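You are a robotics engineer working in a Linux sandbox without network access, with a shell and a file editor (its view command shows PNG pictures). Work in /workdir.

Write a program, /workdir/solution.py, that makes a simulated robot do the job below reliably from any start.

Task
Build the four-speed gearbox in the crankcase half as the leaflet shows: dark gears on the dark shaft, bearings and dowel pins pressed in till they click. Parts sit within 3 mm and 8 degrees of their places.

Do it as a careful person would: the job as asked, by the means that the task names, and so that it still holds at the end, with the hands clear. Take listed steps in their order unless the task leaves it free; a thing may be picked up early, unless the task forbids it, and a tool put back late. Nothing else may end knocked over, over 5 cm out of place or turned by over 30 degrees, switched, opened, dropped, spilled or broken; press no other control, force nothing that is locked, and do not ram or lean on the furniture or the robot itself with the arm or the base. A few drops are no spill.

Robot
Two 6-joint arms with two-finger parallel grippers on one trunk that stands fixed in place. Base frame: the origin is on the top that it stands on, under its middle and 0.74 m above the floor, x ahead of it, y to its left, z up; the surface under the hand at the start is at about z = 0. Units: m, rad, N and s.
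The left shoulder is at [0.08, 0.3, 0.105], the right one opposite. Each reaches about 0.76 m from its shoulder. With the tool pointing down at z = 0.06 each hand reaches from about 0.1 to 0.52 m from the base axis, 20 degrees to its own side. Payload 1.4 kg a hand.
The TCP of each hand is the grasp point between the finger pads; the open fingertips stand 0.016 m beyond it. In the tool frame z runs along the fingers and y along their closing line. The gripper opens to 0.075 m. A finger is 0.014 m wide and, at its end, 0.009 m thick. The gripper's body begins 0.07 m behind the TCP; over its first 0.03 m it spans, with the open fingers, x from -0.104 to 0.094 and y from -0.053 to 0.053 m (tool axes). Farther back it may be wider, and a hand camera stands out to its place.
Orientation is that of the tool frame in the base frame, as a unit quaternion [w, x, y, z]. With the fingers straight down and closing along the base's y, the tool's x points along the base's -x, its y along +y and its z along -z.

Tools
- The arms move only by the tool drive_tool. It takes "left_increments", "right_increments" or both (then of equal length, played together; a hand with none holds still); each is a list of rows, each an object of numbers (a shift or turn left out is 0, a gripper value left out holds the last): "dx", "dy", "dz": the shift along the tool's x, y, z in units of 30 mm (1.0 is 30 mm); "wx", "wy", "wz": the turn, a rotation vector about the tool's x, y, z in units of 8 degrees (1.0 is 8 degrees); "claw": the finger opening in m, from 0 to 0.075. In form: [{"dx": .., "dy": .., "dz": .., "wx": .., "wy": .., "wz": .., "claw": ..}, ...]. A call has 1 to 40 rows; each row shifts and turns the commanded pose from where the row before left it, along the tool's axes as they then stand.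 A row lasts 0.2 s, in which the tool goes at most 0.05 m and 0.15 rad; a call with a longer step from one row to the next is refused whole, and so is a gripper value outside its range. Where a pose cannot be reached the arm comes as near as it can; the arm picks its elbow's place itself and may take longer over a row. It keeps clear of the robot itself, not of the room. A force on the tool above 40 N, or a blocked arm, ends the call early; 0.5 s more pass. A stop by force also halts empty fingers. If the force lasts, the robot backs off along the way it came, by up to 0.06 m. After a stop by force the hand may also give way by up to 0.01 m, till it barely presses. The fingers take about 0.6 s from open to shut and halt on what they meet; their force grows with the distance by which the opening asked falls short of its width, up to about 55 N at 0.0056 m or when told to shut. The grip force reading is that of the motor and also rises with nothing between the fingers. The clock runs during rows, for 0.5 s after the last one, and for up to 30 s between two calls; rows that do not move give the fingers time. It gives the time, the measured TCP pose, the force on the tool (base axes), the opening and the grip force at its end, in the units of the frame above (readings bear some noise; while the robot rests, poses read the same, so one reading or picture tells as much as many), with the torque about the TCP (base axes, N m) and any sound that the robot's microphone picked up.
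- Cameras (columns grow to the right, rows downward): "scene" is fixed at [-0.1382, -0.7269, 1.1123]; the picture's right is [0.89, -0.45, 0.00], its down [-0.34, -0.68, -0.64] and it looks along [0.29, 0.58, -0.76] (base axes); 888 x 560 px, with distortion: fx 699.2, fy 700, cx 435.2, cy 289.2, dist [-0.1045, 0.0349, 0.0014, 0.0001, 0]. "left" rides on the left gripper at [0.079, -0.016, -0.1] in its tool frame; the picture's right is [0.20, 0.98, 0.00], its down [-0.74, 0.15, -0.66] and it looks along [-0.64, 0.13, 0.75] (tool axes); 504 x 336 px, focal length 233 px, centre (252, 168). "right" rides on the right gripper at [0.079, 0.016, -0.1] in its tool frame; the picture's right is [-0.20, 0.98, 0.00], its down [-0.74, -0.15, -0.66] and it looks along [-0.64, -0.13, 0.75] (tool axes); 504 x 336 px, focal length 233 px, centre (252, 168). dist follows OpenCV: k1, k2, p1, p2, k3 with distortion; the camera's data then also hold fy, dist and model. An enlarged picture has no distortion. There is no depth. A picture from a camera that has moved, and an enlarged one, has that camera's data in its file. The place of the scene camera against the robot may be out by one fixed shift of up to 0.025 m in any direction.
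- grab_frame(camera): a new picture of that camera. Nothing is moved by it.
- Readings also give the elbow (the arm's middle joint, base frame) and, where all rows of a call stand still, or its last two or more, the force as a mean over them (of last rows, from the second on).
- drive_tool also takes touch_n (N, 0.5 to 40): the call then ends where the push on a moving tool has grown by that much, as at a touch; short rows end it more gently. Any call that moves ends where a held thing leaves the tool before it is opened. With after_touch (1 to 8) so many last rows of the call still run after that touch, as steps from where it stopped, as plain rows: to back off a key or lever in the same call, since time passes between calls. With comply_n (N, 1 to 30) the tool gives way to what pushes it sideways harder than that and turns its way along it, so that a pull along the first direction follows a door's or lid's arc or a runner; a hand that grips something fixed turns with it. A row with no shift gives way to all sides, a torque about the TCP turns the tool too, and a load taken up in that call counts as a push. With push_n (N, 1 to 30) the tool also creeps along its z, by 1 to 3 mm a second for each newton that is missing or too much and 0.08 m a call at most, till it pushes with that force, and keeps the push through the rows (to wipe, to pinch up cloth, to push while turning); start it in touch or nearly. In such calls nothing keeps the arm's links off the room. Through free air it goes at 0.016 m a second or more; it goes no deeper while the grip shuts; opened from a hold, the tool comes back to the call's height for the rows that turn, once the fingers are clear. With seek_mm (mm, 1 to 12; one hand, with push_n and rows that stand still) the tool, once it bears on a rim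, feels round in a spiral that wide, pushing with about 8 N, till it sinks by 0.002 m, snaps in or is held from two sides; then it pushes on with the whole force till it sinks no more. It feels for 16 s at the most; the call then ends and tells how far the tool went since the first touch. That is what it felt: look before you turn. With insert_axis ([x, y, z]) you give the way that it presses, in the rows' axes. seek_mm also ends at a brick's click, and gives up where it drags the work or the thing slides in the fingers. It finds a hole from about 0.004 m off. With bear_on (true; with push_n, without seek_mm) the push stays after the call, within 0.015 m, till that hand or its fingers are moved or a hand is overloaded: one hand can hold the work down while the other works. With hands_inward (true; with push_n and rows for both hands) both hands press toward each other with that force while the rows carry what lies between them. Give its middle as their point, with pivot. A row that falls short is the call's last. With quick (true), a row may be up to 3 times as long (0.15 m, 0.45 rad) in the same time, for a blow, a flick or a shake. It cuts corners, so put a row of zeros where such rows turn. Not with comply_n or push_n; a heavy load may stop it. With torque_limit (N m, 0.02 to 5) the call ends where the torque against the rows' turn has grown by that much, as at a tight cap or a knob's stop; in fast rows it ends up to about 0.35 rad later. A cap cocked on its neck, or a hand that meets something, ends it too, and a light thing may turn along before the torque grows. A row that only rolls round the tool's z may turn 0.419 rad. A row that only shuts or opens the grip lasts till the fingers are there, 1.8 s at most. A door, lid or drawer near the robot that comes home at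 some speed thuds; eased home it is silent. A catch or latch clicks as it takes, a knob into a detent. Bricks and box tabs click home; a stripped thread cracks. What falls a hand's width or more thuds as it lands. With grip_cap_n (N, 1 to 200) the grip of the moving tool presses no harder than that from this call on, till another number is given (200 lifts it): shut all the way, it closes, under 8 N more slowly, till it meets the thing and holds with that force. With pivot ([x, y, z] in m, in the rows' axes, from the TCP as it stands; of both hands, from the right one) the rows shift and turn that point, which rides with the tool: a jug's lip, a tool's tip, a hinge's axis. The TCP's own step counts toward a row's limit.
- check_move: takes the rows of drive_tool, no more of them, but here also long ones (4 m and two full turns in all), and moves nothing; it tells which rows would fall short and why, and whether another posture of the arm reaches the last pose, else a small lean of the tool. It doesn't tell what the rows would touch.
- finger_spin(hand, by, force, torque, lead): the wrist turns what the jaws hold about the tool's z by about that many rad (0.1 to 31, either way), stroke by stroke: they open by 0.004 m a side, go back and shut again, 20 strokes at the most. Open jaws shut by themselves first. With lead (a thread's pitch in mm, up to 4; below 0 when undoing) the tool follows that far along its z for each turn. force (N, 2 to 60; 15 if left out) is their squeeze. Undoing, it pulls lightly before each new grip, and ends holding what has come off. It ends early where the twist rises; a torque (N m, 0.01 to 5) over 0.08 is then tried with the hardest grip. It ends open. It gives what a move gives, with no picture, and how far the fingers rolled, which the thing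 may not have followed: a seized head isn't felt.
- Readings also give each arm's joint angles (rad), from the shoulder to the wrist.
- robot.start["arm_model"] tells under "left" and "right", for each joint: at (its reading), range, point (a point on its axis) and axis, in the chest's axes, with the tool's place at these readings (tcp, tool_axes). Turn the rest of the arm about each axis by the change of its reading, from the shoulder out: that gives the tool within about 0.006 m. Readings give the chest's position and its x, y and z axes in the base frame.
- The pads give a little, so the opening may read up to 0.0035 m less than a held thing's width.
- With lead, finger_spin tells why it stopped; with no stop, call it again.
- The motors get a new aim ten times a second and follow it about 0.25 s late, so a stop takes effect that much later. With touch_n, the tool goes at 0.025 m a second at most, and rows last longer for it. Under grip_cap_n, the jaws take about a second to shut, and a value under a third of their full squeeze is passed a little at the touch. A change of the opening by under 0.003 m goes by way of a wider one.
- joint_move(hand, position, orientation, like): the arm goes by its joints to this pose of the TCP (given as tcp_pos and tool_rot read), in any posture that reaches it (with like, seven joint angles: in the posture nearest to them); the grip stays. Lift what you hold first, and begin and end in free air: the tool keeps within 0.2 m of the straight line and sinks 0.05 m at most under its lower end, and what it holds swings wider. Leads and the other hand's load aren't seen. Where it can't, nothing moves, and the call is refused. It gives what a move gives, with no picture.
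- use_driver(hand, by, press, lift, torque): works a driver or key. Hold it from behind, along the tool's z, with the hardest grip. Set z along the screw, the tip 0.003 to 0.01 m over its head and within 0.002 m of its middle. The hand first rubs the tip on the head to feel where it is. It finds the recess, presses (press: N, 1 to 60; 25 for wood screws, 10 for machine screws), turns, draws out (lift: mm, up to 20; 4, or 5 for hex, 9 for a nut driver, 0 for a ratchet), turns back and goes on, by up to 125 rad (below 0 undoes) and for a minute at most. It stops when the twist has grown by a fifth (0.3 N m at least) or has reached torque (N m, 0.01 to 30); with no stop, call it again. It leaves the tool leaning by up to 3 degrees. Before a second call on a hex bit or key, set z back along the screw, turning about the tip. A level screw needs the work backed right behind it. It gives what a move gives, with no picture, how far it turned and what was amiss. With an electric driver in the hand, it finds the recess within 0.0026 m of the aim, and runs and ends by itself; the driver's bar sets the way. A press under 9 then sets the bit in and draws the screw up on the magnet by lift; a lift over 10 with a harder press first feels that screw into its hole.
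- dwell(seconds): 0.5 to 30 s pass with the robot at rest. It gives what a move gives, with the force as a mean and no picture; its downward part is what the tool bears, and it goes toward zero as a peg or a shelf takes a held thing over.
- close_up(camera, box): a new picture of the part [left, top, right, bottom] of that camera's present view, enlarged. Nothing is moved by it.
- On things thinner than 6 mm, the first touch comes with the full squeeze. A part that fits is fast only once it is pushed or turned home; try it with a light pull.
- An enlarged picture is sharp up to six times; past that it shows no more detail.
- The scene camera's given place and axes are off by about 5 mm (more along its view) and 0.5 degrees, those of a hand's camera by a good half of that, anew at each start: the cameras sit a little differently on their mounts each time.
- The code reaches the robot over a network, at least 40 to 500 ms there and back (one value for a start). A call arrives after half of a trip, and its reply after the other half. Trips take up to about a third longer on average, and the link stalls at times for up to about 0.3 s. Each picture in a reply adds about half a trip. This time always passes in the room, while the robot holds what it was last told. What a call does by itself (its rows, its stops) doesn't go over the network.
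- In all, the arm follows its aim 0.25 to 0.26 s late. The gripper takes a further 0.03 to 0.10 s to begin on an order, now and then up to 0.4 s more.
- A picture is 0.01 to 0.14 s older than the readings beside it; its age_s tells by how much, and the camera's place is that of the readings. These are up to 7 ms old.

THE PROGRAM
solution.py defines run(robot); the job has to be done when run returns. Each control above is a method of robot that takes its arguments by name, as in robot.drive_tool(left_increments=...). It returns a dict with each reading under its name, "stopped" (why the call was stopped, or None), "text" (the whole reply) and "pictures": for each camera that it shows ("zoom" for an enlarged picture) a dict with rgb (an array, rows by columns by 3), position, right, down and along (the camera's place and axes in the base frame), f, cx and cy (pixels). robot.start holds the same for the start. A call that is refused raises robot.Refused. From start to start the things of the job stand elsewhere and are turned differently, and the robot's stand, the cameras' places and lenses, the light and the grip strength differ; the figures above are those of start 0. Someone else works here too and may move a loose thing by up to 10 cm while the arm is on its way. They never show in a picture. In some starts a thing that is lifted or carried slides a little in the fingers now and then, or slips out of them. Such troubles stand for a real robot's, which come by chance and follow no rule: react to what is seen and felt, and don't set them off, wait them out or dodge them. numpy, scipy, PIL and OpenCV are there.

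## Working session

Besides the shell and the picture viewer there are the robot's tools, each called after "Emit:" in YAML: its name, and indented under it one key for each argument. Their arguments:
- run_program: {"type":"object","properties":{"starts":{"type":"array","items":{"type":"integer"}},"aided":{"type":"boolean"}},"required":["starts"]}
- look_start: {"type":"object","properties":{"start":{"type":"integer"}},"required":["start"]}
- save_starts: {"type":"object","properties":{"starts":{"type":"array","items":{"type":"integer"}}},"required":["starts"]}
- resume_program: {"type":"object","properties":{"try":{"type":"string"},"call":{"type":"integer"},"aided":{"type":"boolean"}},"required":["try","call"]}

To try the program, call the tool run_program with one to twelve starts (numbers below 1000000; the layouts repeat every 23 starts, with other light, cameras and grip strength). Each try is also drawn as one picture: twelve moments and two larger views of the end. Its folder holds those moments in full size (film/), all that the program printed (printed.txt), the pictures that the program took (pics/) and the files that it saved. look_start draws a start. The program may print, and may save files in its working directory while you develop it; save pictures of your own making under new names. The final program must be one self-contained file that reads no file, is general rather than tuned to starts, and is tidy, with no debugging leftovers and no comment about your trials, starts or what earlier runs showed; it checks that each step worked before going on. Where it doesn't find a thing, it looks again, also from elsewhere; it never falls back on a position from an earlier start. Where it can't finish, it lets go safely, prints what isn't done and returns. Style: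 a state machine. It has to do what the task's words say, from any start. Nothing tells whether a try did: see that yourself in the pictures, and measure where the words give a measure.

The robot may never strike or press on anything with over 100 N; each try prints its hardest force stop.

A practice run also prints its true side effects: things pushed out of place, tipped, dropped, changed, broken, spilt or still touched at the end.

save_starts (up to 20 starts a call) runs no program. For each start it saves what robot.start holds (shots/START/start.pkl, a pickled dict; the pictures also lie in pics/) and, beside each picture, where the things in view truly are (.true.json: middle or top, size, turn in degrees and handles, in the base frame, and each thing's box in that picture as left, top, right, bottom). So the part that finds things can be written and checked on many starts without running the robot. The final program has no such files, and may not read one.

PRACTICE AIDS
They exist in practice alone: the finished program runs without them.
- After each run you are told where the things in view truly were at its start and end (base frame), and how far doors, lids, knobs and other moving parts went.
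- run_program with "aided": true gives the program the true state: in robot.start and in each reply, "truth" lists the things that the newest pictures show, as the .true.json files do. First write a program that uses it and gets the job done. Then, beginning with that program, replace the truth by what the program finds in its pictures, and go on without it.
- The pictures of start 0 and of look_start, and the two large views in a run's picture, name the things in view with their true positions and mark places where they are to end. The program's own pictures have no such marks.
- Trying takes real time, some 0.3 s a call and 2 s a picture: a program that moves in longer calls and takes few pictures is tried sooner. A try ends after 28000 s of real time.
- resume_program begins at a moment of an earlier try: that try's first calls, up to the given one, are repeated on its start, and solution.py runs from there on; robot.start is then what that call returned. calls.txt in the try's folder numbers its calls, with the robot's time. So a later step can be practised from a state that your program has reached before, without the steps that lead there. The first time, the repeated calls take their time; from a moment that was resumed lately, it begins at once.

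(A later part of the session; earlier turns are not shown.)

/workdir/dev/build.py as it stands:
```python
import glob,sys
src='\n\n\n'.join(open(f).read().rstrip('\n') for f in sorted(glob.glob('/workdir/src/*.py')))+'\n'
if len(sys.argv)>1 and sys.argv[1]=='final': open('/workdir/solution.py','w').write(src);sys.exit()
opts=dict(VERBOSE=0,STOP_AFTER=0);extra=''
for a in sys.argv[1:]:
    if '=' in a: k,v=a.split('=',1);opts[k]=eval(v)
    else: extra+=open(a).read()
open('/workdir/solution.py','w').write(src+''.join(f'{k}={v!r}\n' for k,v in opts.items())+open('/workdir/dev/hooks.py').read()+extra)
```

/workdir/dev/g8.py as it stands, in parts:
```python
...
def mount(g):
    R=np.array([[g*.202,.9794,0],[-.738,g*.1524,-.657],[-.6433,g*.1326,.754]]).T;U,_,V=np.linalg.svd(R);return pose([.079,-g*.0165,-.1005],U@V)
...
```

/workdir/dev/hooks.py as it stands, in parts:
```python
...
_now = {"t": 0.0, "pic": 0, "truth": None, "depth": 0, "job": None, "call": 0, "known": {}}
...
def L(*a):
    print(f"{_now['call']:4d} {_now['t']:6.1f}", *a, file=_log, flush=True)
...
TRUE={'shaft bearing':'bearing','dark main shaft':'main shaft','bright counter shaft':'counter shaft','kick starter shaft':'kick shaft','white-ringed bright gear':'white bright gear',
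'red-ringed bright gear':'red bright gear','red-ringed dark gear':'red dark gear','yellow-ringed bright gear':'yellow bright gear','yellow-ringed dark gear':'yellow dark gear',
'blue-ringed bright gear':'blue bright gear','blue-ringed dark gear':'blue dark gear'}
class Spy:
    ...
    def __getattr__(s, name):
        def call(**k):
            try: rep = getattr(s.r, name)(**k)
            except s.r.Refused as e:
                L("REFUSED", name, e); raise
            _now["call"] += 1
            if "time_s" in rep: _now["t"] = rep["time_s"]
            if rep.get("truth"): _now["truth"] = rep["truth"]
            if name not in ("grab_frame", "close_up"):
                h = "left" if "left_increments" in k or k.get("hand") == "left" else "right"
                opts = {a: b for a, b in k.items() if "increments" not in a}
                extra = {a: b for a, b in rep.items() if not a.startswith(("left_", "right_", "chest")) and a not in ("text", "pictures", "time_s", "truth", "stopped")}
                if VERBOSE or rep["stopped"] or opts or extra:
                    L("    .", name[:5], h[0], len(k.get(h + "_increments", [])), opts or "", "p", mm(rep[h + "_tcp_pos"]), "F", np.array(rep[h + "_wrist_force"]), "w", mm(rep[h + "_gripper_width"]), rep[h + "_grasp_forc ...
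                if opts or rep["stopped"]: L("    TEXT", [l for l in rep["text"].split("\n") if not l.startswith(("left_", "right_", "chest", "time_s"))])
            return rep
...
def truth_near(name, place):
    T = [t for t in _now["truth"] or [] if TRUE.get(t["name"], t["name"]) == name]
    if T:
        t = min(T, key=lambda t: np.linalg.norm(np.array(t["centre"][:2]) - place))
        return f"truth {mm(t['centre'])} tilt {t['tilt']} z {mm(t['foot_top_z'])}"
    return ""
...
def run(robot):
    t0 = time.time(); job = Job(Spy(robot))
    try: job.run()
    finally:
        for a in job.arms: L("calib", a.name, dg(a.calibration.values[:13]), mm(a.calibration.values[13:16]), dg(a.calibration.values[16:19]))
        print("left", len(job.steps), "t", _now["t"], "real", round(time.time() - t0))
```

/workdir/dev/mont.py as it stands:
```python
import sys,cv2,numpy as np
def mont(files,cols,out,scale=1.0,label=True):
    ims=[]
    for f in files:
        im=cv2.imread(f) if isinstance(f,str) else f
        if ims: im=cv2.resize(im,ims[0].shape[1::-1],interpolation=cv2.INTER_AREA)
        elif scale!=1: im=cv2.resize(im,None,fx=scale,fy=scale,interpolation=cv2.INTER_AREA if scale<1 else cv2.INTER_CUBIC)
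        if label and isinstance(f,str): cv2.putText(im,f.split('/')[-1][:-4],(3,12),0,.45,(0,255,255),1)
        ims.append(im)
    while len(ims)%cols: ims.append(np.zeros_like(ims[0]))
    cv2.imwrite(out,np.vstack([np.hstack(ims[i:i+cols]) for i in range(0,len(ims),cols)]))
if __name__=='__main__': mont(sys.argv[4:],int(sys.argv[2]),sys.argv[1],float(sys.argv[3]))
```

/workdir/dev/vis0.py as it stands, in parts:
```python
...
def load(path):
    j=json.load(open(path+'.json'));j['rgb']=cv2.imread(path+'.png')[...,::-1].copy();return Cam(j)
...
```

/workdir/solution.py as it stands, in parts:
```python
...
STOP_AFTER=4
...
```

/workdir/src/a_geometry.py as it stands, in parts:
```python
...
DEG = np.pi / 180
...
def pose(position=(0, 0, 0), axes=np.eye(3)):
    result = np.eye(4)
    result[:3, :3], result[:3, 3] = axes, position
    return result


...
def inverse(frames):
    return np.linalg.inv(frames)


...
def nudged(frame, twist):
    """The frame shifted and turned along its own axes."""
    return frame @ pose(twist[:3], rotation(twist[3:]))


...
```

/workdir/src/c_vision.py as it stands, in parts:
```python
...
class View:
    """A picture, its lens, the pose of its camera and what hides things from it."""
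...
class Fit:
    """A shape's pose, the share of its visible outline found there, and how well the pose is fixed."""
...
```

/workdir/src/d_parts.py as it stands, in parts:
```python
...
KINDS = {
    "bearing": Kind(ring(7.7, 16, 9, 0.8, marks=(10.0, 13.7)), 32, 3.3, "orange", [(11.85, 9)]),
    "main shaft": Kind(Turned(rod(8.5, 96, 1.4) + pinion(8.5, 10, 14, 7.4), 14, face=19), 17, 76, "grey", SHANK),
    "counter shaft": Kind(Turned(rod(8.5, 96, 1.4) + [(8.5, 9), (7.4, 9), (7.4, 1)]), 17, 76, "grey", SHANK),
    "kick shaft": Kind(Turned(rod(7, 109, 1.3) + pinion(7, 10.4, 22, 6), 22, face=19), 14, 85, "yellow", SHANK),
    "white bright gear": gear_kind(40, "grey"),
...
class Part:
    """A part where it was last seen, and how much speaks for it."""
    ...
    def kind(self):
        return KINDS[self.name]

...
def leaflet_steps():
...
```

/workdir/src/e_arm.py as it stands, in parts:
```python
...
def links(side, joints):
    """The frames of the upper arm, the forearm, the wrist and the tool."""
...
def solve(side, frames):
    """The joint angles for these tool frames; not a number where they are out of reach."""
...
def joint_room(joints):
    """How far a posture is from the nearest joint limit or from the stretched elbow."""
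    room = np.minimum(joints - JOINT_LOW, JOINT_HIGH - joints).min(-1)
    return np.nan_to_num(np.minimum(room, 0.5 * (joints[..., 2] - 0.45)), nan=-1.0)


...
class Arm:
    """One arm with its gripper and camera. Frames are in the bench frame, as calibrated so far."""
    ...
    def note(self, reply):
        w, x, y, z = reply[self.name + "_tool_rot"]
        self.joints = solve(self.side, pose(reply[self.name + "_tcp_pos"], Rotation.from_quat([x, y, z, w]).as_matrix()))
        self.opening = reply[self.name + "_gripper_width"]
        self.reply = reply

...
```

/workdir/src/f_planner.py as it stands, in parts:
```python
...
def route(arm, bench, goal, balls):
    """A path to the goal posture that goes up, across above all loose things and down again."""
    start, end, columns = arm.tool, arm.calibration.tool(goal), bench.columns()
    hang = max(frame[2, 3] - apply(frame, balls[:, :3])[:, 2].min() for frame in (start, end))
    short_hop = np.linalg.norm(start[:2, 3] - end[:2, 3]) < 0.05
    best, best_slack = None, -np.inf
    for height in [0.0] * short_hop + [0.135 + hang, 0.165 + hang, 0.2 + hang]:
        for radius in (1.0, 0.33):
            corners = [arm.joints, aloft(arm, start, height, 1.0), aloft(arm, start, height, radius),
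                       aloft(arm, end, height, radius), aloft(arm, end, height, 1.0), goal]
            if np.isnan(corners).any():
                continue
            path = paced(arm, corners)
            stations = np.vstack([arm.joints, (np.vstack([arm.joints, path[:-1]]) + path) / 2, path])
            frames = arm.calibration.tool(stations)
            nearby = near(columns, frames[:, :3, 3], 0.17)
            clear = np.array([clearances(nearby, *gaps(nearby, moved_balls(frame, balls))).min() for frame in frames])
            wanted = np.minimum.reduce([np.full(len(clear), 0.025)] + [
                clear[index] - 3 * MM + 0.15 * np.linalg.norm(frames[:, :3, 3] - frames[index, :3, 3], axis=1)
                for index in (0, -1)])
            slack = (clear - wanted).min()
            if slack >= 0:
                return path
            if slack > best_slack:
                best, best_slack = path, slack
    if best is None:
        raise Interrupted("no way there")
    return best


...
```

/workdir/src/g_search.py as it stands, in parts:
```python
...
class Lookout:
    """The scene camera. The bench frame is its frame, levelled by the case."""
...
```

Emit:
run_program:
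  starts: [0,2]
  aided: true

```text
start 0: the program crashed; ended at 3 s after 2 calls; force stops 0; side effects: none; picture: runs/007_start0/film.png
truly, at the start (base frame, m): dark main shaft middle [0.454, -0.117, 0.054], turned -103.0 degrees; bright counter shaft middle [0.442, -0.17, 0.054], turned -103.0 degrees; shift drum middle [0.491, 0.189, 0.041], turned 25.0 degrees; kick starter shaft middle [0.128, -0.043, 0.055], turned -97.0 degrees; white-ringed bright gear middle [0.428, 0.307, 0.008], turned 132.0 degrees; red-ringed bright gear middle [0.2, 0.047, 0.008], turned -175.0 degrees; red-ringed dark gear middle [0.488, 0.405, 0.008], turned -76.0 degrees; yellow-ringed bright gear middle [0.221, 0.172, 0.008], turned -97.0 degrees; yellow-ringed dark gear middle [0.314, 0.418, 0.008], turned 12.0 degrees; blue-ringed bright gear middle [0.218, 0.43, 0.008], turned -145.0 degrees; blue-ringed dark gear middle [0.232, 0.308, 0.008], turned -35.0 degrees; spacer ring middle [0.245, -0.255, 0.005], turned 31.0 degrees; bronze bush middle [0.127, -0.142, 0.007], turned 177.0 degrees; spacer ring middle [0.175, -0.056, 0.005], turned 90.0 degrees; bronze bush middle [0.198, -0.154, 0.007], turned -169.0 degrees; shaft bearing middle [0.252, -0.108, 0.005], turned -18.0 degrees
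truly, at the end (base frame, m): dark main shaft middle [0.454, -0.117, 0.054], turned -103.0 degrees; bright counter shaft middle [0.442, -0.17, 0.054], turned -103.0 degrees; shift drum middle [0.491, 0.189, 0.041], turned 25.0 degrees; kick starter shaft middle [0.128, -0.043, 0.055], turned -97.0 degrees; white-ringed bright gear middle [0.428, 0.307, 0.008], turned 132.0 degrees; red-ringed bright gear middle [0.2, 0.047, 0.008], turned -175.0 degrees; red-ringed dark gear middle [0.488, 0.405, 0.008], turned -76.0 degrees; yellow-ringed bright gear middle [0.221, 0.172, 0.008], turned -97.0 degrees; yellow-ringed dark gear middle [0.314, 0.418, 0.008], turned 12.0 degrees; blue-ringed bright gear middle [0.218, 0.43, 0.008], turned -145.0 degrees; blue-ringed dark gear middle [0.232, 0.308, 0.008], turned -35.0 degrees; spacer ring middle [0.245, -0.255, 0.005], turned 31.0 degrees; bronze bush middle [0.127, -0.142, 0.007], turned 177.0 degrees; spacer ring middle [0.175, -0.056, 0.005], turned 90.0 degrees; bronze bush middle [0.198, -0.154, 0.007], turned -169.0 degrees; shaft bearing middle [0.252, -0.108, 0.005], turned -18.0 degrees
left 19 t 3.0 real 2
Traceback (most recent call last):
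  File "solution.py", line 1762, in run
    try: job.run()
         ~~~~~~~^^
  File "solution.py", line 1351, in run
    state = getattr(self, state.name.lower())()
  File "solution.py", line 1737, in w
    try: r = fn(self)
             ~~^^^^^^
  File "solution.py", line 1482, in survey
    self.park(swings)
    ~~~~~~~~~^^^^^^^^
  File "solution.py", line 1374, in park
    self.travel(arm, joints)
    ~~~~~~~~~~~^^^^^^^^^^^^^
  File "solution.py", line 1367, in travel
    arm.follow(route(arm, self.bench, joints, balls), opening, rest=2)
               ~~~~~^^^^^^^^^^^^^^^^^^^^^^^^^^^^^^^^
  File "solution.py", line 1046, in route
    for height in [0.0] * short_hop + [0.135 + hang, 0.165 + hang, 0.2 + hang]:
                  ~~~~~~^~~~~~~~~~~
TypeError: can't multiply sequence by non-int of type 'numpy.bool'

start 2: the program crashed; ended at 3 s after 2 calls; force stops 0; side effects: none; picture: runs/007_start2/film.png
truly, at the start (base frame, m): dark main shaft middle [0.444, -0.455, 0.054], turned -88.0 degrees; bright counter shaft middle [0.446, -0.51, 0.054], turned -88.0 degrees; shift drum middle [0.219, -0.521, 0.041], turned 49.0 degrees; kick starter shaft middle [0.385, -0.704, 0.055], turned 8.0 degrees; white-ringed bright gear middle [0.167, -0.051, 0.008], turned -150.0 degrees; red-ringed bright gear middle [0.298, 0.084, 0.008], turned 122.0 degrees; red-ringed dark gear middle [0.389, -0.103, 0.008], turned 167.0 degrees; yellow-ringed bright gear middle [0.458, -0.095, 0.008], turned -120.0 degrees; yellow-ringed dark gear middle [0.326, -0.073, 0.008], turned -33.0 degrees; blue-ringed bright gear middle [0.222, -0.275, 0.008], turned 25.0 degrees; blue-ringed dark gear middle [0.213, -0.151, 0.008], turned 86.0 degrees;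 spacer ring middle [0.266, -0.34, 0.005], turned 173.0 degrees; bronze bush middle [0.234, -0.425, 0.007], turned -176.0 degrees; spacer ring middle [0.535, -0.679, 0.005], turned -105.0 degrees; bronze bush middle [0.126, -0.424, 0.007], turned 70.0 degrees; shaft bearing middle [0.246, -0.211, 0.005], turned 117.0 degrees
truly, at the end (base frame, m): dark main shaft middle [0.444, -0.455, 0.054], turned -88.0 degrees; bright counter shaft middle [0.446, -0.51, 0.054], turned -88.0 degrees; shift drum middle [0.219, -0.521, 0.041], turned 49.0 degrees; kick starter shaft middle [0.385, -0.704, 0.055], turned 8.0 degrees; white-ringed bright gear middle [0.167, -0.051, 0.008], turned -150.0 degrees; red-ringed bright gear middle [0.298, 0.084, 0.008], turned 122.0 degrees; red-ringed dark gear middle [0.389, -0.103, 0.008], turned 167.0 degrees; yellow-ringed bright gear middle [0.458, -0.095, 0.008], turned -120.0 degrees; yellow-ringed dark gear middle [0.326, -0.073, 0.008], turned -33.0 degrees; blue-ringed bright gear middle [0.222, -0.275, 0.008], turned 25.0 degrees; blue-ringed dark gear middle [0.213, -0.151, 0.008], turned 86.0 degrees; spacer ring middle [0.266, -0.34, 0.005], turned 173.0 degrees; bronze bush middle [0.234, -0.425, 0.007], turned -176.0 degrees; spacer ring middle [0.535, -0.679, 0.005], turned -105.0 degrees; bronze bush middle [0.126, -0.424, 0.007], turned 70.0 degrees; shaft bearing middle [0.246, -0.211, 0.005], turned 117.0 degrees
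left 19 t 2.6 real 2
Traceback (most recent call last):
  File "solution.py", line 1762, in run
    try: job.run()
         ~~~~~~~^^
  File "solution.py", line 1351, in run
    state = getattr(self, state.name.lower())()
  File "solution.py", line 1737, in w
    try: r = fn(self)
             ~~^^^^^^
  File "solution.py", line 1482, in survey
    self.park(swings)
    ~~~~~~~~~^^^^^^^^
  File "solution.py", line 1374, in park
    self.travel(arm, joints)
    ~~~~~~~~~~~^^^^^^^^^^^^^
  File "solution.py", line 1367, in travel
    arm.follow(route(arm, self.bench, joints, balls), opening, rest=2)
               ~~~~~^^^^^^^^^^^^^^^^^^^^^^^^^^^^^^^^
  File "solution.py", line 1046, in route
    for height in [0.0] * short_hop + [0.135 + hang, 0.165 + hang, 0.2 + hang]:
                  ~~~~~~^~~~~~~~~~~
TypeError: can't multiply sequence by non-int of type 'numpy.bool'
```

```bash
cd /workdir && sed -i 's/short_hop = np.linalg.norm(start\[:2, 3\] - end\[:2, 3\]) < 0.05/short_hop = bool(np.linalg.norm(start[:2, 3] - end[:2, 3]) < 0.05)/' src/f_planner.py && cat > dev/mock.py <<'EOF'
"""Offline logic test: perfect arm, perfect vision."""
import os,sys,glob,json,pickle
i=int(sys.argv[1]);os.makedirs(f'/tmp/mock{i}',exist_ok=True);os.chdir(f'/tmp/mock{i}')
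for _f in sorted(glob.glob('/workdir/src/*.py')): exec(compile(open(_f).read(),_f,'exec'))
start=pickle.load(open(f'/workdir/shots/{i}/start.pkl','rb'));cases=pickle.load(open('/workdir/dev/cases.pkl','rb'))
def _fit(v,shape,frame,*a,**k): return Fit(frame.copy(),.9,400,np.diag([1e8]*3+[1e5]*3))
locate=refine=_fit
def slide(v,s,f,*a,**k): return [(1,f)]
VERBOSE=0;STOP_AFTER=0
exec(compile(open('/workdir/dev/hooks.py').read(),'hooks','exec'))
def overlay(*a): pass
things={}
for f in glob.glob(f'/workdir/shots/{i}/pics/*.true.json'):
    for t in json.load(open(f))['things']: things[t['name'],tuple(t['centre'])]=t
for f in glob.glob(f'/workdir/runs/005_start{i}/known.json'):
    for t in json.load(open(f)): things[t['name'],tuple(t['centre'])]=t
P=[Part(TRUE.get(t['name'],t['name']),pose([*t['centre'][:2],t['foot_top_z'][0]]),100,10 if 'main' in t['name'] else 50) for t in things.values() if TRUE.get(t['name'],t['name']) in KINDS]
rng=np.random.default_rng(i);C=pose([*cases[i][:2,3],0])
for n in KINDS:
    while sum(p.name==n for p in P)<sum(s.kind==n for s in leaflet_steps()):
        x=np.array([rng.uniform(.12,C[0,3]+.13),C[1,3]+rng.uniform(-.4,.4)])
        if min(np.linalg.norm(p.place-x) for p in P)>.06 and abs(x-C[:2,3]).max()>.14 and np.hypot(x[0]-.06,abs(x[1])-.3)>.13 and abs(x-[C[0,3]+.08,C[1,3]-.28]).max()>.13: P.append(Part(n,pose([*x,0]),100))
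def fc(s): s.bench.case=C;return True
def fk(s): s.bench.card=C@pose([.157 if i==2 else .185,0,0])
Lookout.find_case=fc;Lookout.find_card=fk;Lookout.find_parts=lambda s,names,middle=None:[p for p in P if p.name in names]
class Robot:
    class Refused(Exception): pass
    def __init__(s):
        s.start=start;s.t=0;s.T={};s.w={h:.075 for h in('left','right')};s.mount={};s.q={}
        for h in s.w:
            w,x,y,z=start[h+'_tool_rot'];s.T[h]=pose(start[h+'_tcp_pos'],Rotation.from_quat([x,y,z,w]).as_matrix());s.mount[h]=inverse(s.T[h])@View(start['pictures'][h]).pose
            s.q[h]=solve(1 if h=='left' else -1,s.T[h])
    def real(s,h): return links(1 if h=='left' else -1,s.q[h])[-1]
    def drive_tool(s,**k):
        for h in s.w:
            rows=k.get(h+'_increments',[]);assert len(rows)<=40
            for r in rows:
                t=np.array([r.get(a,0) for a in("dx","dy","dz","wx","wy","wz")])*np.repeat([.03,8*DEG],3)
                assert np.linalg.norm(t[:3])<=.05 and np.linalg.norm(t[3:])<=.15
                s.T[h]=nudged(s.T[h],t);s.t+=.2;q=solve(1 if h=='left' else -1,s.T[h])
                if joint_room(q)<-.03: L('  MOCK limit',q)
                s.q[h]=np.clip(s.q[h],q-Arm.DEAD_BAND,q+Arm.DEAD_BAND)
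                if 'claw' in r:
                    j=_now['job'];s.w[h]=max(r['claw'],j.plan.part.kind.width if len(rows)==1 and j.plan else 0)
        s.t+=.5;rep=dict(time_s=s.t,stopped=None,text='',pictures={})
        for h in s.w:
            T=s.real(h);x,y,z,w=Rotation.from_matrix(T[:3,:3]).as_quat()
            rep.update({h+'_tcp_pos':T[:3,3],h+'_tool_rot':[w,x,y,z],h+'_gripper_width':s.w[h],h+'_wrist_force':[0,0,0],h+'_grasp_force':0})
        return rep
    def grab_frame(s,camera,box=None):
        p=dict(start['pictures'][camera]);s.t+=.4
        if camera!='scene':
            T=s.real(camera)@s.mount[camera];p.update(position=T[:3,3],right=T[:3,0],down=T[:3,1],along=T[:3,2])
        return dict(pictures={camera:p,'zoom':p},stopped=None)
    close_up=grab_frame
run(Robot())
EOF
python3 dev/mock.py 0 & python3 dev/mock.py 2; wait; grep -hE "plan|EXC|MOCK|CHOOSE" /tmp/mock0/log.txt | cut -c1-170
```

```text
Not done: dowel pin (far pin).
left 1 t 560.1999999999931 real 34
Not done: dowel pin (far pin).
left 1 t 534.4999999999889 real 38
   4    9.0 CHOOSE ('bearing', 'main')
   8   12.9   plan left  cost 6.0 tilt 10.0 spins -60.0 -72.0 short 7.9 from [276. -34.] to [379.1 164.5  22.4]
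  33   44.1 CHOOSE ('bearing', 'counter')
  33   44.1   plan left  cost 5.7 tilt 10.0 spins -60.0 -84.0 short 7.9 from [ 252. -108.] to [379.1 124.   22.4]
  58   75.7 CHOOSE ('main shaft', 'main')
  58   75.7   plan left  cost 3.0 tilt 38.0 spins -48.0 -24.0 short 0.0 from [ 454. -117.] to [379.1 164.5  22.4]
  79   99.7 CHOOSE ('counter shaft', 'counter')
  84  108.7   plan right  cost 2.0 tilt 30.0 spins 24.0 60.0 short 0.0 from [ 442. -170.] to [379.1 124.   22.4]
 105  133.3 CHOOSE ('white bright gear', 'counter')
 106  139.6   plan left  cost 8.6 tilt 20.0 spins 0.0 -48.0 short 28.6 from [428. 307.] to [379.1 124.   31.4]
 128  166.5 CHOOSE ('kick shaft', 'kick')
 128  166.5   plan left  cost 0.4 tilt 15.0 spins -108.0 -48.0 short 0.0 from [128. -43.] to [379.1  77.   22.4]
 149  190.9 CHOOSE ('red dark gear', 'main')
 149  190.9   plan left  cost 6.8 tilt 20.0 spins 12.0 -84.0 short 0.0 from [488. 405.] to [379.1 164.5  46.4]
 171  222.0 CHOOSE ('red bright gear', 'counter')
 171  222.0   plan left  cost 7.3 tilt 15.0 spins -60.0 -84.0 short 0.0 from [200.  47.] to [379.1 124.   46.4]
 193  249.3 CHOOSE ('yellow dark gear', 'main')
 193  249.3   plan left  cost 5.3 tilt 15.0 spins 24.0 -84.0 short 0.0 from [314. 418.] to [379.1 164.5  61.4]
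 215  280.4 CHOOSE ('yellow bright gear', 'counter')
 215  280.4   plan left  cost 4.6 tilt 15.0 spins -36.0 -84.0 short 0.0 from [221. 172.] to [379.1 124.   61.4]
 237  307.5 CHOOSE ('blue dark gear', 'main')
 237  307.5   plan left  cost 4.4 tilt 15.0 spins 24.0 -84.0 short 0.0 from [232. 308.] to [379.1 164.5  76.4]
 259  337.2 CHOOSE ('blue bright gear', 'counter')
 259  337.2   plan left  cost 5.0 tilt 15.0 spins 48.0 -84.0 short 0.0 from [218. 430.] to [379.1 124.   76.4]
 281  368.1 CHOOSE ('spacer ring', 'main')
 281  368.1   plan left  cost 5.8 tilt 15.0 spins -72.0 -84.0 short 0.0 from [175. -56.] to [379.1 164.5  91.4]
 303  393.4 CHOOSE ('spacer ring', 'counter')
 303  393.4   plan left  cost 7.8 tilt 30.0 spins -72.0 -84.0 short 0.0 from [ 245. -255.] to [379.1 124.   91.4]
 325  420.9 CHOOSE ('bronze bush', 'main')
 325  420.9   plan left  cost 5.2 tilt 15.0 spins -72.0 -72.0 short 0.0 from [ 198. -154.] to [379.1 164.5 101.4]
 347  446.6 CHOOSE ('bronze bush', 'counter')
 347  446.6   plan left  cost 5.2 tilt 15.0 spins -96.0 -84.0 short 0.0 from [ 127. -142.] to [379.1 124.  101.4]
 369  472.7 CHOOSE ('shift drum', 'drum')
 369  472.7   plan left  cost 1.8 tilt 10.0 spins -12.0 0.0 short 0.0 from [491. 189.] to [427.1 152.3  22.4]
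 390  496.3 CHOOSE ('dowel pin', 'near pin')
 390  496.3   plan left  cost 7.9 tilt 25.0 spins 0.0 24.0 short 0.0 from [504.  27.] to [349.1 214.3  37.4]
 415  527.5 CHOOSE ('dowel pin', 'far pin')
 416  532.0   plan right  cost 6.1 tilt 25.0 spins 0.0 48.0 short 8.8 from [ 567. -254.] to [429.2  56.3  37.4]
 434  554.9   EXC Interrupted('out of reach') ['press:383', 'line:69', 'line:197']
```

```bash
cd /workdir && python3 dev/build.py VERBOSE=1 STOP_AFTER=4
```

```text
(no output)
```

Emit:
run_program:
  starts: [0,2]
  aided: true

```text
start 0: the program ran to its end; ended at 47 s after 19 calls; force stops 0; side effects: none; picture: runs/008_start0/film.png
truly, at the start (base frame, m): dark main shaft middle [0.454, -0.117, 0.054], turned -103.0 degrees; bright counter shaft middle [0.442, -0.17, 0.054], turned -103.0 degrees; shift drum middle [0.491, 0.189, 0.041], turned 25.0 degrees; kick starter shaft middle [0.128, -0.043, 0.055], turned -97.0 degrees; white-ringed bright gear middle [0.428, 0.307, 0.008], turned 132.0 degrees; red-ringed bright gear middle [0.2, 0.047, 0.008], turned -175.0 degrees; red-ringed dark gear middle [0.488, 0.405, 0.008], turned -76.0 degrees; yellow-ringed bright gear middle [0.221, 0.172, 0.008], turned -97.0 degrees; yellow-ringed dark gear middle [0.314, 0.418, 0.008], turned 12.0 degrees; blue-ringed bright gear middle [0.218, 0.43, 0.008], turned -145.0 degrees; blue-ringed dark gear middle [0.232, 0.308, 0.008], turned -35.0 degrees; spacer ring middle [0.245, -0.255, 0.005], turned 31.0 degrees; bronze bush middle [0.127, -0.142, 0.007], turned 177.0 degrees; spacer ring middle [0.175, -0.056, 0.005], turned 90.0 degrees; bronze bush middle [0.198, -0.154, 0.007], turned -169.0 degrees; shaft bearing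 middle [0.252, -0.108, 0.005], turned -18.0 degrees
truly, at the end (base frame, m): dark main shaft middle [0.454, -0.117, 0.054], turned -103.0 degrees; bright counter shaft middle [0.442, -0.17, 0.054], turned -103.0 degrees; shift drum middle [0.491, 0.189, 0.041], turned 25.0 degrees; white-ringed bright gear middle [0.428, 0.307, 0.008], turned 132.0 degrees; red-ringed dark gear middle [0.488, 0.405, 0.008], turned -76.0 degrees; yellow-ringed bright gear middle [0.221, 0.172, 0.008], turned -97.0 degrees; yellow-ringed dark gear middle [0.314, 0.418, 0.008], turned 12.0 degrees; blue-ringed bright gear middle [0.218, 0.43, 0.008], turned -145.0 degrees; blue-ringed dark gear middle [0.232, 0.308, 0.008], turned -35.0 degrees; spacer ring middle [0.245, -0.255, 0.005], turned 31.0 degrees; spacer ring middle [0.175, -0.056, 0.005], turned 90.0 degrees; bronze bush middle [0.198, -0.154, 0.007], turned -169.0 degrees; shaft bearing middle [0.252, -0.108, 0.005], turned -18.0 degrees; shaft bearing middle [0.276, -0.034, 0.005], turned 122.0 degrees; dowel pin middle [0.567, -0.254, 0.011], turned 79.0 degrees; cush bush middle [0.26, 0.61, 0.012], turned -90.0 degrees
Not done: bearing (main).
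Not done: bearing (counter).
Not done: main shaft (main).
Not done: counter shaft (counter).
Not done: white bright gear (counter).
Not done: kick shaft (kick).
Not done: red dark gear (main).
Not done: red bright gear (counter).
Not done: yellow dark gear (main).
Not done: yellow bright gear (counter).
Not done: blue dark gear (main).
Not done: blue bright gear (counter).
Not done: spacer ring (main).
Not done: spacer ring (counter).
Not done: bronze bush (main).
Not done: bronze bush (counter).
Not done: shift drum (drum).
Not done: dowel pin (near pin).
Not done: dowel pin (far pin).
left 19 t 47.0 real 60

start 2: the program ran to its end; ended at 193 s after 97 calls; force stops 0; side effects: gb bearing0 is still touched; picture: runs/008_start2/film.png
truly, at the start (base frame, m): dark main shaft middle [0.444, -0.455, 0.054], turned -88.0 degrees; bright counter shaft middle [0.446, -0.51, 0.054], turned -88.0 degrees; shift drum middle [0.219, -0.521, 0.041], turned 49.0 degrees; kick starter shaft middle [0.385, -0.704, 0.055], turned 8.0 degrees; white-ringed bright gear middle [0.167, -0.051, 0.008], turned -150.0 degrees; red-ringed bright gear middle [0.298, 0.084, 0.008], turned 122.0 degrees; red-ringed dark gear middle [0.389, -0.103, 0.008], turned 167.0 degrees; yellow-ringed bright gear middle [0.458, -0.095, 0.008], turned -120.0 degrees; yellow-ringed dark gear middle [0.326, -0.073, 0.008], turned -33.0 degrees; blue-ringed bright gear middle [0.222, -0.275, 0.008], turned 25.0 degrees; blue-ringed dark gear middle [0.213, -0.151, 0.008], turned 86.0 degrees; spacer ring middle [0.266, -0.34, 0.005], turned 173.0 degrees; bronze bush middle [0.234, -0.425, 0.007], turned -176.0 degrees; spacer ring middle [0.535, -0.679, 0.005], turned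 -105.0 degrees; bronze bush middle [0.126, -0.424, 0.007], turned 70.0 degrees; shaft bearing middle [0.246, -0.211, 0.005], turned 117.0 degrees
truly, at the end (base frame, m): dark main shaft middle [0.444, -0.455, 0.054], turned -88.0 degrees; bright counter shaft middle [0.446, -0.51, 0.054], turned -88.0 degrees; shift drum middle [0.219, -0.521, 0.041], turned 49.0 degrees; kick starter shaft middle [0.385, -0.704, 0.055], turned 8.0 degrees; white-ringed bright gear middle [0.167, -0.051, 0.008], turned -150.0 degrees; red-ringed bright gear middle [0.298, 0.084, 0.008], turned 122.0 degrees; red-ringed dark gear middle [0.389, -0.103, 0.008], turned 167.0 degrees; yellow-ringed bright gear middle [0.458, -0.095, 0.008], turned -120.0 degrees; yellow-ringed dark gear middle [0.326, -0.073, 0.008], turned -33.0 degrees; blue-ringed bright gear middle [0.222, -0.275, 0.008], turned 25.0 degrees; blue-ringed dark gear middle [0.213, -0.151, 0.008], turned 86.0 degrees; spacer ring middle [0.266, -0.34, 0.005], turned 173.0 degrees; bronze bush middle [0.234, -0.425, 0.007], turned -176.0 degrees; spacer ring middle [0.535, -0.679, 0.005], turned -105.0 degrees; shaft bearing middle [0.246, -0.45, 0.391], turned 76.0 degrees; dowel pin middle [0.551, -0.493, 0.011], turned 12.0 degrees
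Not done: bearing (main).
Not done: bearing (counter).
Not done: main shaft (main).
Not done: counter shaft (counter).
Not done: white bright gear (counter).
Not done: kick shaft (kick).
Not done: red dark gear (main).
Not done: red bright gear (counter).
Not done: yellow dark gear (main).
Not done: yellow bright gear (counter).
Not done: blue dark gear (main).
Not done: blue bright gear (counter).
Not done: spacer ring (main).
Not done: spacer ring (counter).
Not done: bronze bush (main).
Not done: bronze bush (counter).
Not done: shift drum (drum).
Not done: dowel pin (near pin).
Not done: dowel pin (far pin).
left 19 t 193.0 real 283
```

```bash
cd /workdir && tail -5 runs/008_start0/log.txt | cut -c1-200; cut -c1-220 runs/008_start2/log.txt | tail -n +8 | head -120; ls runs/008_start2 runs/008_start0/pics
```

```text
  19   47.0   case None card None missing ['bearing', 'main shaft', 'counter shaft', 'kick shaft', 'white bright gear', 'red bright gear', 'red dark gear', 'yellow bright gear', 'yellow dark gear', 'b
  19   47.0    
  19   47.0 RETIRE 
  19   47.0 calib left [0. 0. 0. 0. 0. 0. 0. 0. 0. 0. 0. 0. 0.] [0. 0. 0.] [0. 0. 0.]
  19   47.0 calib right [0. 0. 0. 0. 0. 0. 0. 0. 0. 0. 0. 0. 0.] [0. 0. 0.] [0. 0. 0.]
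  22   75.0     . drive l 13  p [257.4 413.6 377.6] F [-0.8 -0.6 -2.8] w 74.8 0.1  {"left joints allow a turn about the tool's z of": [2.269, -2.269]}
  29   88.1     . drive l 11  p [285.2 272.  375.8] F [-0.8  0.6 -0.7] w 74.8 0.0  {"left joints allow a turn about the tool's z of": [2.269, -2.269]}
  30   90.9     . drive r 10  p [ 285.2 -324.   378.1] F [-0.1  1.8 -1.1] w 74.9 0.1  {"right joints allow a turn about the tool's z of": [2.269, -2.269]}
  37  103.4     . drive l 10  p [258.  412.4 378.1] F [ 0.7 -0.1 -2.7] w 74.8 0.0  {"left joints allow a turn about the tool's z of": [2.269, -2.269]}
  38  106.2     . drive r 10  p [ 244.2 -430.8  379.5] F [ 0.9  1.4 -1.9] w 74.9 0.1  {"right joints allow a turn about the tool's z of": [2.269, -2.269]}
  38  106.2   case [ 349.6 -281.5    0. ] card [ 504.6 -241.5    0. ] missing ['bearing', 'bronze bush', 'dowel pin']
  38  106.2    bearing [ 235. -191.] 107; main shaft [ 433. -440.] 108; counter shaft [ 435. -496.] 110; kick shaft [ 374. -695.] 82; white bright gear [157. -31.] 252; red bright gear [290. 102.] 261; red dark gear [380
  38  106.2 CHOOSE ('bearing', 'main')
  39  111.1     . drive r 16  p [ 228.  -282.1  174.9] F [ 0.5 -1.   1. ] w 74.9 0.0  {"right joints allow a turn about the tool's z of": [1.396, -1.396]}
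  40  111.1   fit Fingers q0.78 n284 d [ 2.5  1.  -1. ] [-0.  -0.1 -0. ] at [ 2.5  1.  -1. ] z [-0.1  0. ]
  41  111.1   fit Case q0.44 n886 d [ -9.7 -20.3 -14.5] [-0.6  2.5  0.5] at [ 340.  -301.8  -14.5] z [2.5 0.6]
  41  111.1   fit Case q0.36 n884 d [-16.5 -19.6 -12.2] [0.9 1.3 2. ] at [ 333.2 -301.1  -12.2] z [ 1.3 -1. ]
  41  111.1   fit Case q0.50 n896 d [ -8.1 -20.7 -14.5] [-0.6  2.7 -1.2] at [ 341.6 -302.3  -14.5] z [2.6 0.8]
  42  111.1   fit Case q0.53 n888 d [-0.1 -0.4  0.2] [-1.5  0.  -1.2] at [ 349.5 -282.     0.2] z [0.1 1.5]
  42  111.1   plan right  cost 6.8 tilt 5.0 spins 96.0 -72.5 short 7.9 from [ 235.  -191.3] to [ 350.  -241.    22.4]
  42  111.1 APPROACH 
  43  118.7     . drive r 21  p [ 236.2 -213.7   36.9] F [-0.5  0.2  1.1] w 46.4 0.1  {"right joints allow a turn about the tool's z of": [3.491, -0.873]}
  44  118.7   fit bearing q0.83 n251 d [ 14.2 -10.    7.6] [-1.8  3.2 -3.9] at [ 249.2 -201.3    7.1] z [3.4 1.3]
  44  118.7    truth [ 246. -211.    5.] tilt 0 z [0. 9.]
  44  118.7 CHOOSE ('bearing', 'main')
  44  118.7   plan right  cost 7.0 tilt 15.0 spins 0.0 -72.5 short 7.9 from [ 248.8 -198.6] to [ 350.  -241.    22.4]
  44  118.7 APPROACH 
  45  124.9     . drive r 19  p [ 245.7 -222.9   47.2] F [1.1 0.3 0.2] w 46.4 0.0  {"right joints allow a turn about the tool's z of": [1.745, -2.618]}
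  46  124.9   fit bearing q0.88 n243 d [-0.3 -1.2  0.8] [-1.4  2.7  1.4] at [ 248.6 -199.8    0.8] z [2.9 0.9]
  46  124.9    truth [ 246. -211.    5.] tilt 0 z [0. 9.]
  46  124.9 GRASP 
  47  126.8     . drive r 3  p [ 242.8 -221.9   25.3] F [-0.5 -0.9  1.3] w 46.4 0.0  {"right joints allow a turn about the tool's z of": [1.745, -2.618]}
  48  127.9     . drive r 2  p [ 246.7 -222.3   30.7] F [ 0.7  0.8 -0.6] w 46.4 0.0  {"right joints allow a turn about the tool's z of": [1.745, -2.618]}
  48  127.9   settle True 2 [ 2.  -0.2  2.5]
  49  129.4     . drive r 4  p [ 244.9 -222.2   15.9] F [-0.5 -0.7  0.8] w 46.4 0.0  {"right joints allow a turn about the tool's z of": [1.745, -2.618]}
  50  129.4   fit bearing q0.86 n231 d [1.  0.9 1.6] [-0.7  1.8 -2.7] at [ 250.  -197.     1.6] z [1.9 0.4]
  51  131.1     . drive r 2  p [ 244.3 -222.1   15. ] F [-2.2 -0.8  0.9] w 46.4 0.1  {"right joints allow a turn about the tool's z of": [1.745, -2.618]}
  52  132.2     . drive r 2  p [ 245.8 -221.6   15.7] F [-0.1 -0.1 -0.9] w 46.4 0.1  {"right joints allow a turn about the tool's z of": [1.745, -2.618]}
  52  132.2   settle True 2 [-0.3 -0.5 -0.7]
  53  133.3     . drive r 1  p [ 246.  -221.5   15.9] F [-0.3  0.3  0.5] w 30.6 55.7  {"right joints allow a turn about the tool's z of": [1.745, -2.618]}
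  54  135.1     . drive r 5  p [ 246.9 -221.2   37.4] F [ 0.2 -0.2 -1.8] w 30.6 55.7  {"right joints allow a turn about the tool's z of": [1.745, -2.618]}
  55  135.1   fit bearing q0.89 n200 d [-0.4 -0.5  0.8] [-0.5  1.1 -3.7] at [ 251.2 -196.2   22.6] z [ 0.6 -0.2]
  55  135.1   hold [ 2.1 -0.1 18.2] [-15.8   0.1] w 30.6
  55  135.1 CARRY 
  56  140.5     . drive r 21  p [ 347.3 -256.6   68.7] F [-0.4 -0.4  1.4] w 30.6 55.3  {"right joints allow a turn about the tool's z of": [0.524, -3.665]}
  57  140.5   fit Case q0.76 n619 d [ 9.2 -3.3  3.4] [-0.5  2.1 -0.2] at [ 358.9 -284.8    3.4] z [2.1 0.5]
  58  140.5   fit bearing q0.74 n200 d [-0.   0.1  0.1] [-0.1  0.1 -0.9] at [ 339.4 -236.6   50.8] z [-1.  -1.1]
  58  140.5   hold [ 2.2 -0.1 18. ] [-15.9   0.2] w 30.6
  58  140.5 INSERT 
  59  142.8     . drive r 2  p [ 356.  -259.5   65.3] F [-1.9  0.1 -1.3] w 30.6 56.2  {"right joints allow a turn about the tool's z of": [0.524, -3.665]}
  60  144.1     . drive r 3  p [ 358.7 -261.3   55.1] F [-0.1 -0.5  0.2] w 30.6 56.3  {"right joints allow a turn about the tool's z of": [0.524, -3.665]}
  61  145.2     . drive r 2  p [ 357.8 -259.9   54. ] F [-0.1 -0.2  1.4] w 30.6 56.2  {"right joints allow a turn about the tool's z of": [0.524, -3.665]}
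  62  146.3     . drive r 2  p [ 357.3 -260.9   51.6] F [-0.3 -0.2  1. ] w 30.6 56.4  {"right joints allow a turn about the tool's z of": [0.524, -3.665]}
  62  146.3   settle True 3 [-0.2 -0.2 -1.5]
  63  148.2     . drive r 6  p [ 357.7 -260.8   49.6] F [0.7 0.5 7.9] w 30.6 55.9  {"right joints allow a turn about the tool's z of": [0.524, -3.665]}
  63  148.2   contact line miss [ 0.3 -0.1  7.1] F [0.7 0.5 7.9]
  64  149.9     . drive r 5  p [ 356.2 -261.3   70.9] F [-0.2 -0.3 -1. ] w 30.6 56.2  {"right joints allow a turn about the tool's z of": [0.524, -3.665]}
  64  149.9   height 30.2
  64  149.9 CARRY 
  65  151.7     . drive r 5  p [ 357.2 -260.2   71.8] F [-1.2  0.1 -1.5] w 30.6 56.2  {"right joints allow a turn about the tool's z of": [0.524, -3.665]}
  66  151.7   fit Case q0.77 n594 d [-1.   1.7  1.3] [0.  0.7 0.2] at [ 348.6 -279.8    1.3] z [ 0.7 -0. ]
  67  151.7   fit bearing q0.74 n201 d [ 0. -0. -0.] [-0.1  0.   1.2] at [ 349.6 -241.9   52.7] z [ 0.5 -0.1]
  67  151.7   hold [ 2.2 -0.1 18.1] [-15.9   0.2] w 30.6
  67  151.7 INSERT 
  68  153.6     . drive r 1  p [ 358.1 -259.9   68.7] F [ 2.  -0.3  0.2] w 30.6 56.0  {"right joints allow a turn about the tool's z of": [0.524, -3.665]}
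  69  154.9     . drive r 3  p [ 358.4 -260.    53.1] F [ 0.3 -0.5  0.9] w 30.6 56.0  {"right joints allow a turn about the tool's z of": [0.524, -3.665]}
  70  156.0     . drive r 2  p [ 355.4 -259.8   52.9] F [ 1.9 -0.1 -0.5] w 30.6 56.1  {"right joints allow a turn about the tool's z of": [0.524, -3.665]}
  71  157.1     . drive r 2  p [ 355.6 -259.7   53.4] F [-0.8  0.8 -1. ] w 30.6 56.2  {"right joints allow a turn about the tool's z of": [0.524, -3.665]}
  72  158.2     . drive r 2  p [ 356.7 -259.5   54.1] F [-2.2 -0.5 -0.6] w 30.6 56.2  {"right joints allow a turn about the tool's z of": [0.524, -3.665]}
  72  158.2   settle True 4 [-0.1 -0.1  0.3]
  73  160.4     . drive r 7  p [ 359.7 -259.    49.6] F [ 0.7 -1.1  6.9] w 30.6 55.7  {"right joints allow a turn about the tool's z of": [0.524, -3.665]}
  73  160.4   contact line miss [3.1 0.4 6.4] F [ 0.7 -1.1  6.9]
  74  162.1     . drive r 5  p [ 357.7 -258.7   72.2] F [-0.4 -0.8 -0.8] w 30.6 56.4  {"right joints allow a turn about the tool's z of": [0.524, -3.665]}
  74  162.1   height 31.0
  74  162.1 CARRY 
  75  163.8     . drive r 5  p [ 356.1 -259.7   72.9] F [-2.2 -0.5 -0.1] w 30.6 56.2  {"right joints allow a turn about the tool's z of": [0.524, -3.665]}
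  76  163.8   fit Case q0.77 n595 d [-0.1 -0.3  0.6] [ 0.   0.8 -0.2] at [ 349.5 -281.9    0.6] z [ 0.8 -0. ]
  77  163.8   fit bearing q0.74 n201 d [-0.   0.1  0.1] [0.  0.  2.6] at [ 348.2 -241.    54. ] z [ 0.2 -0.1]
  77  163.8   hold [ 2.3 -0.1 18. ] [-16.    0.2] w 30.6
  77  163.8 INSERT 
  78  166.0     . drive r 1  p [ 358.7 -259.7   69.8] F [ 0.6 -0.2  0.3] w 30.6 56.2  {"right joints allow a turn about the tool's z of": [0.524, -3.665]}
  79  167.3     . drive r 3  p [ 358.5 -259.5   52.7] F [0.5 1.1 1.2] w 30.6 56.4  {"right joints allow a turn about the tool's z of": [0.524, -3.665]}
  80  168.4     . drive r 2  p [ 358.  -259.8   55.3] F [ 2.9  0.  -0.3] w 30.6 56.0  {"right joints allow a turn about the tool's z of": [0.524, -3.665]}
  81  169.5     . drive r 2  p [ 357.3 -258.9   54.6] F [-0.3 -1.3  0.5] w 30.6 56.4  {"right joints allow a turn about the tool's z of": [0.524, -3.665]}
  82  170.6     . drive r 2  p [ 356.3 -260.2   53. ] F [-0.8 -0.6 -0.3] w 30.6 56.1  {"right joints allow a turn about the tool's z of": [0.524, -3.665]}
  83  171.7     . drive r 2  p [ 356.5 -260.    52.5] F [ 0.8  0.  -0.2] w 30.6 55.8  {"right joints allow a turn about the tool's z of": [0.524, -3.665]}
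  84  172.8     . drive r 2  p [ 357.1 -260.    54.8] F [ 0.9  0.3 -0.9] w 30.6 56.7  {"right joints allow a turn about the tool's z of": [0.524, -3.665]}
  84  172.8   settle False 6 [-0.1 -0.1  0.8]
  85  175.0     . drive r 7  p [ 358.5 -260.    49.8] F [ 0.5 -0.3  7.2] w 30.6 56.0  {"right joints allow a turn about the tool's z of": [0.524, -3.665]}
  85  175.0   contact line miss [ 1.5 -0.1  6.5] F [ 0.5 -0.3  7.2]
  86  176.7     . drive r 5  p [ 357.1 -259.5   71.9] F [-0.3  0.7 -1.2] w 30.6 56.1  {"right joints allow a turn about the tool's z of": [0.524, -3.665]}
  86  176.7   height 30.3
  86  176.7 CARRY 
  87  178.4     . drive r 5  p [ 356.7 -260.8   72.7] F [-2.1 -0.2 -1.3] w 30.6 56.3  {"right joints allow a turn about the tool's z of": [0.524, -3.665]}
  88  178.4   fit Case q0.78 n598 d [-0.3 -0.3  0.2] [ 0.   0.6 -0.2] at [ 349.3 -281.8    0.2] z [ 0.6 -0.1]
  89  178.4   fit bearing q0.74 n201 d [ 0.  -0.1 -0. ] [ 0.  -0.  -2.7] at [ 348.5 -242.    53.6] z [ 0.  -0.1]
  89  178.4   hold [ 2.2 -0.1 18. ] [-15.9   0.2] w 30.6
  89  178.4 INSERT 
  90  180.5     . drive r 1  p [ 359.1 -259.4   69.4] F [ 0.7 -1.2  0.5] w 30.6 56.1  {"right joints allow a turn about the tool's z of": [0.524, -3.665]}
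  91  181.8     . drive r 3  p [ 357.8 -260.6   53.7] F [0.5 0.6 1.3] w 30.6 55.9  {"right joints allow a turn about the tool's z of": [0.524, -3.665]}
  92  182.9     . drive r 2  p [ 356.4 -259.6   53.1] F [-1.4  0.2 -0.6] w 30.6 55.8  {"right joints allow a turn about the tool's z of": [0.524, -3.665]}
  93  184.0     . drive r 2  p [ 356.5 -261.3   53.3] F [-0.5 -0.1 -0.3] w 30.6 56.0  {"right joints allow a turn about the tool's z of": [0.524, -3.665]}
  94  185.1     . drive r 2  p [ 356.9 -259.9   54.1] F [-1.6 -0.6 -0.9] w 30.6 55.8  {"right joints allow a turn about the tool's z of": [0.524, -3.665]}
  94  185.1   settle True 4 [-0.5  0.2 -0.1]
  95  187.2     . drive r 7  p [ 359.8 -259.    49.6] F [0.8 0.3 6.2] w 30.6 56.0  {"right joints allow a turn about the tool's z of": [0.524, -3.665]}
  95  187.2   contact line miss [2.6 1.2 6.2] F [0.8 0.3 6.2]
  96  188.9     . drive r 5  p [ 358.3 -260.5   73.4] F [-0.1 -0.5 -1.1] w 30.6 55.9  {"right joints allow a turn about the tool's z of": [0.524, -3.665]}
  96  188.9   height 31.9
  96  188.9 RECOVER 
  96  188.9 RETIRE 
  97  193.0     . drive r 17  p [ 249.3 -429.4  376.6] F [ 0.7  1.1 -2.1] w 30.6 55.9  {"right joints allow a turn about the tool's z of": [2.269, -2.269]}
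  97  193.0 calib left [0. 0. 0. 0. 0. 0. 0. 0. 0. 0. 0. 0. 0.] [0. 0. 0.] [0. 0. 0.]
  97  193.0 calib right [ 0.3  0.5  0.1 -6.4 -0.5  2.5 -0.1 -0.5 -0.2  0.7  0.   0.  -0.9] [-31.6  12.    6.4] [0.1 0.3 0.2]
runs/008_start0/pics:
000_left.json
000_left.png
000_right.json
000_right.png
000_scene.json
000_scene.png
006_scene.json
006_scene.png
007_zoom.json
007_zoom.png
011_scene.json
011_scene.png
012_zoom.json
012_zoom.png
015_scene.json
015_scene.png
016_zoom.json
016_zoom.png
020_scene.json
020_scene.png
021_zoom.json
021_zoom.png

runs/008_start2:
calls.txt
film
film.png
log.txt
ov
pics
printed.txt
solution.py
state00.pkl
```

```bash
cd /workdir && ls runs/008_start2/ov | tr '\n' ' '; python3 dev/mont.py dev/a.png 3 1.0 $(ls runs/008_start2/ov/*.jpg | head -12)
```

```text
0040_0.jpg 0041_1.jpg 0041_2.jpg 0041_3.jpg 0042_4.jpg 0044_5.jpg 0046_6.jpg 0050_7.jpg 0055_8.jpg 0057_9.jpg 0058_0.jpg 0066_1.jpg 0067_2.jpg 0076_3.jpg 0077_4.jpg 0088_5.jpg 0089_6.jpg 
```

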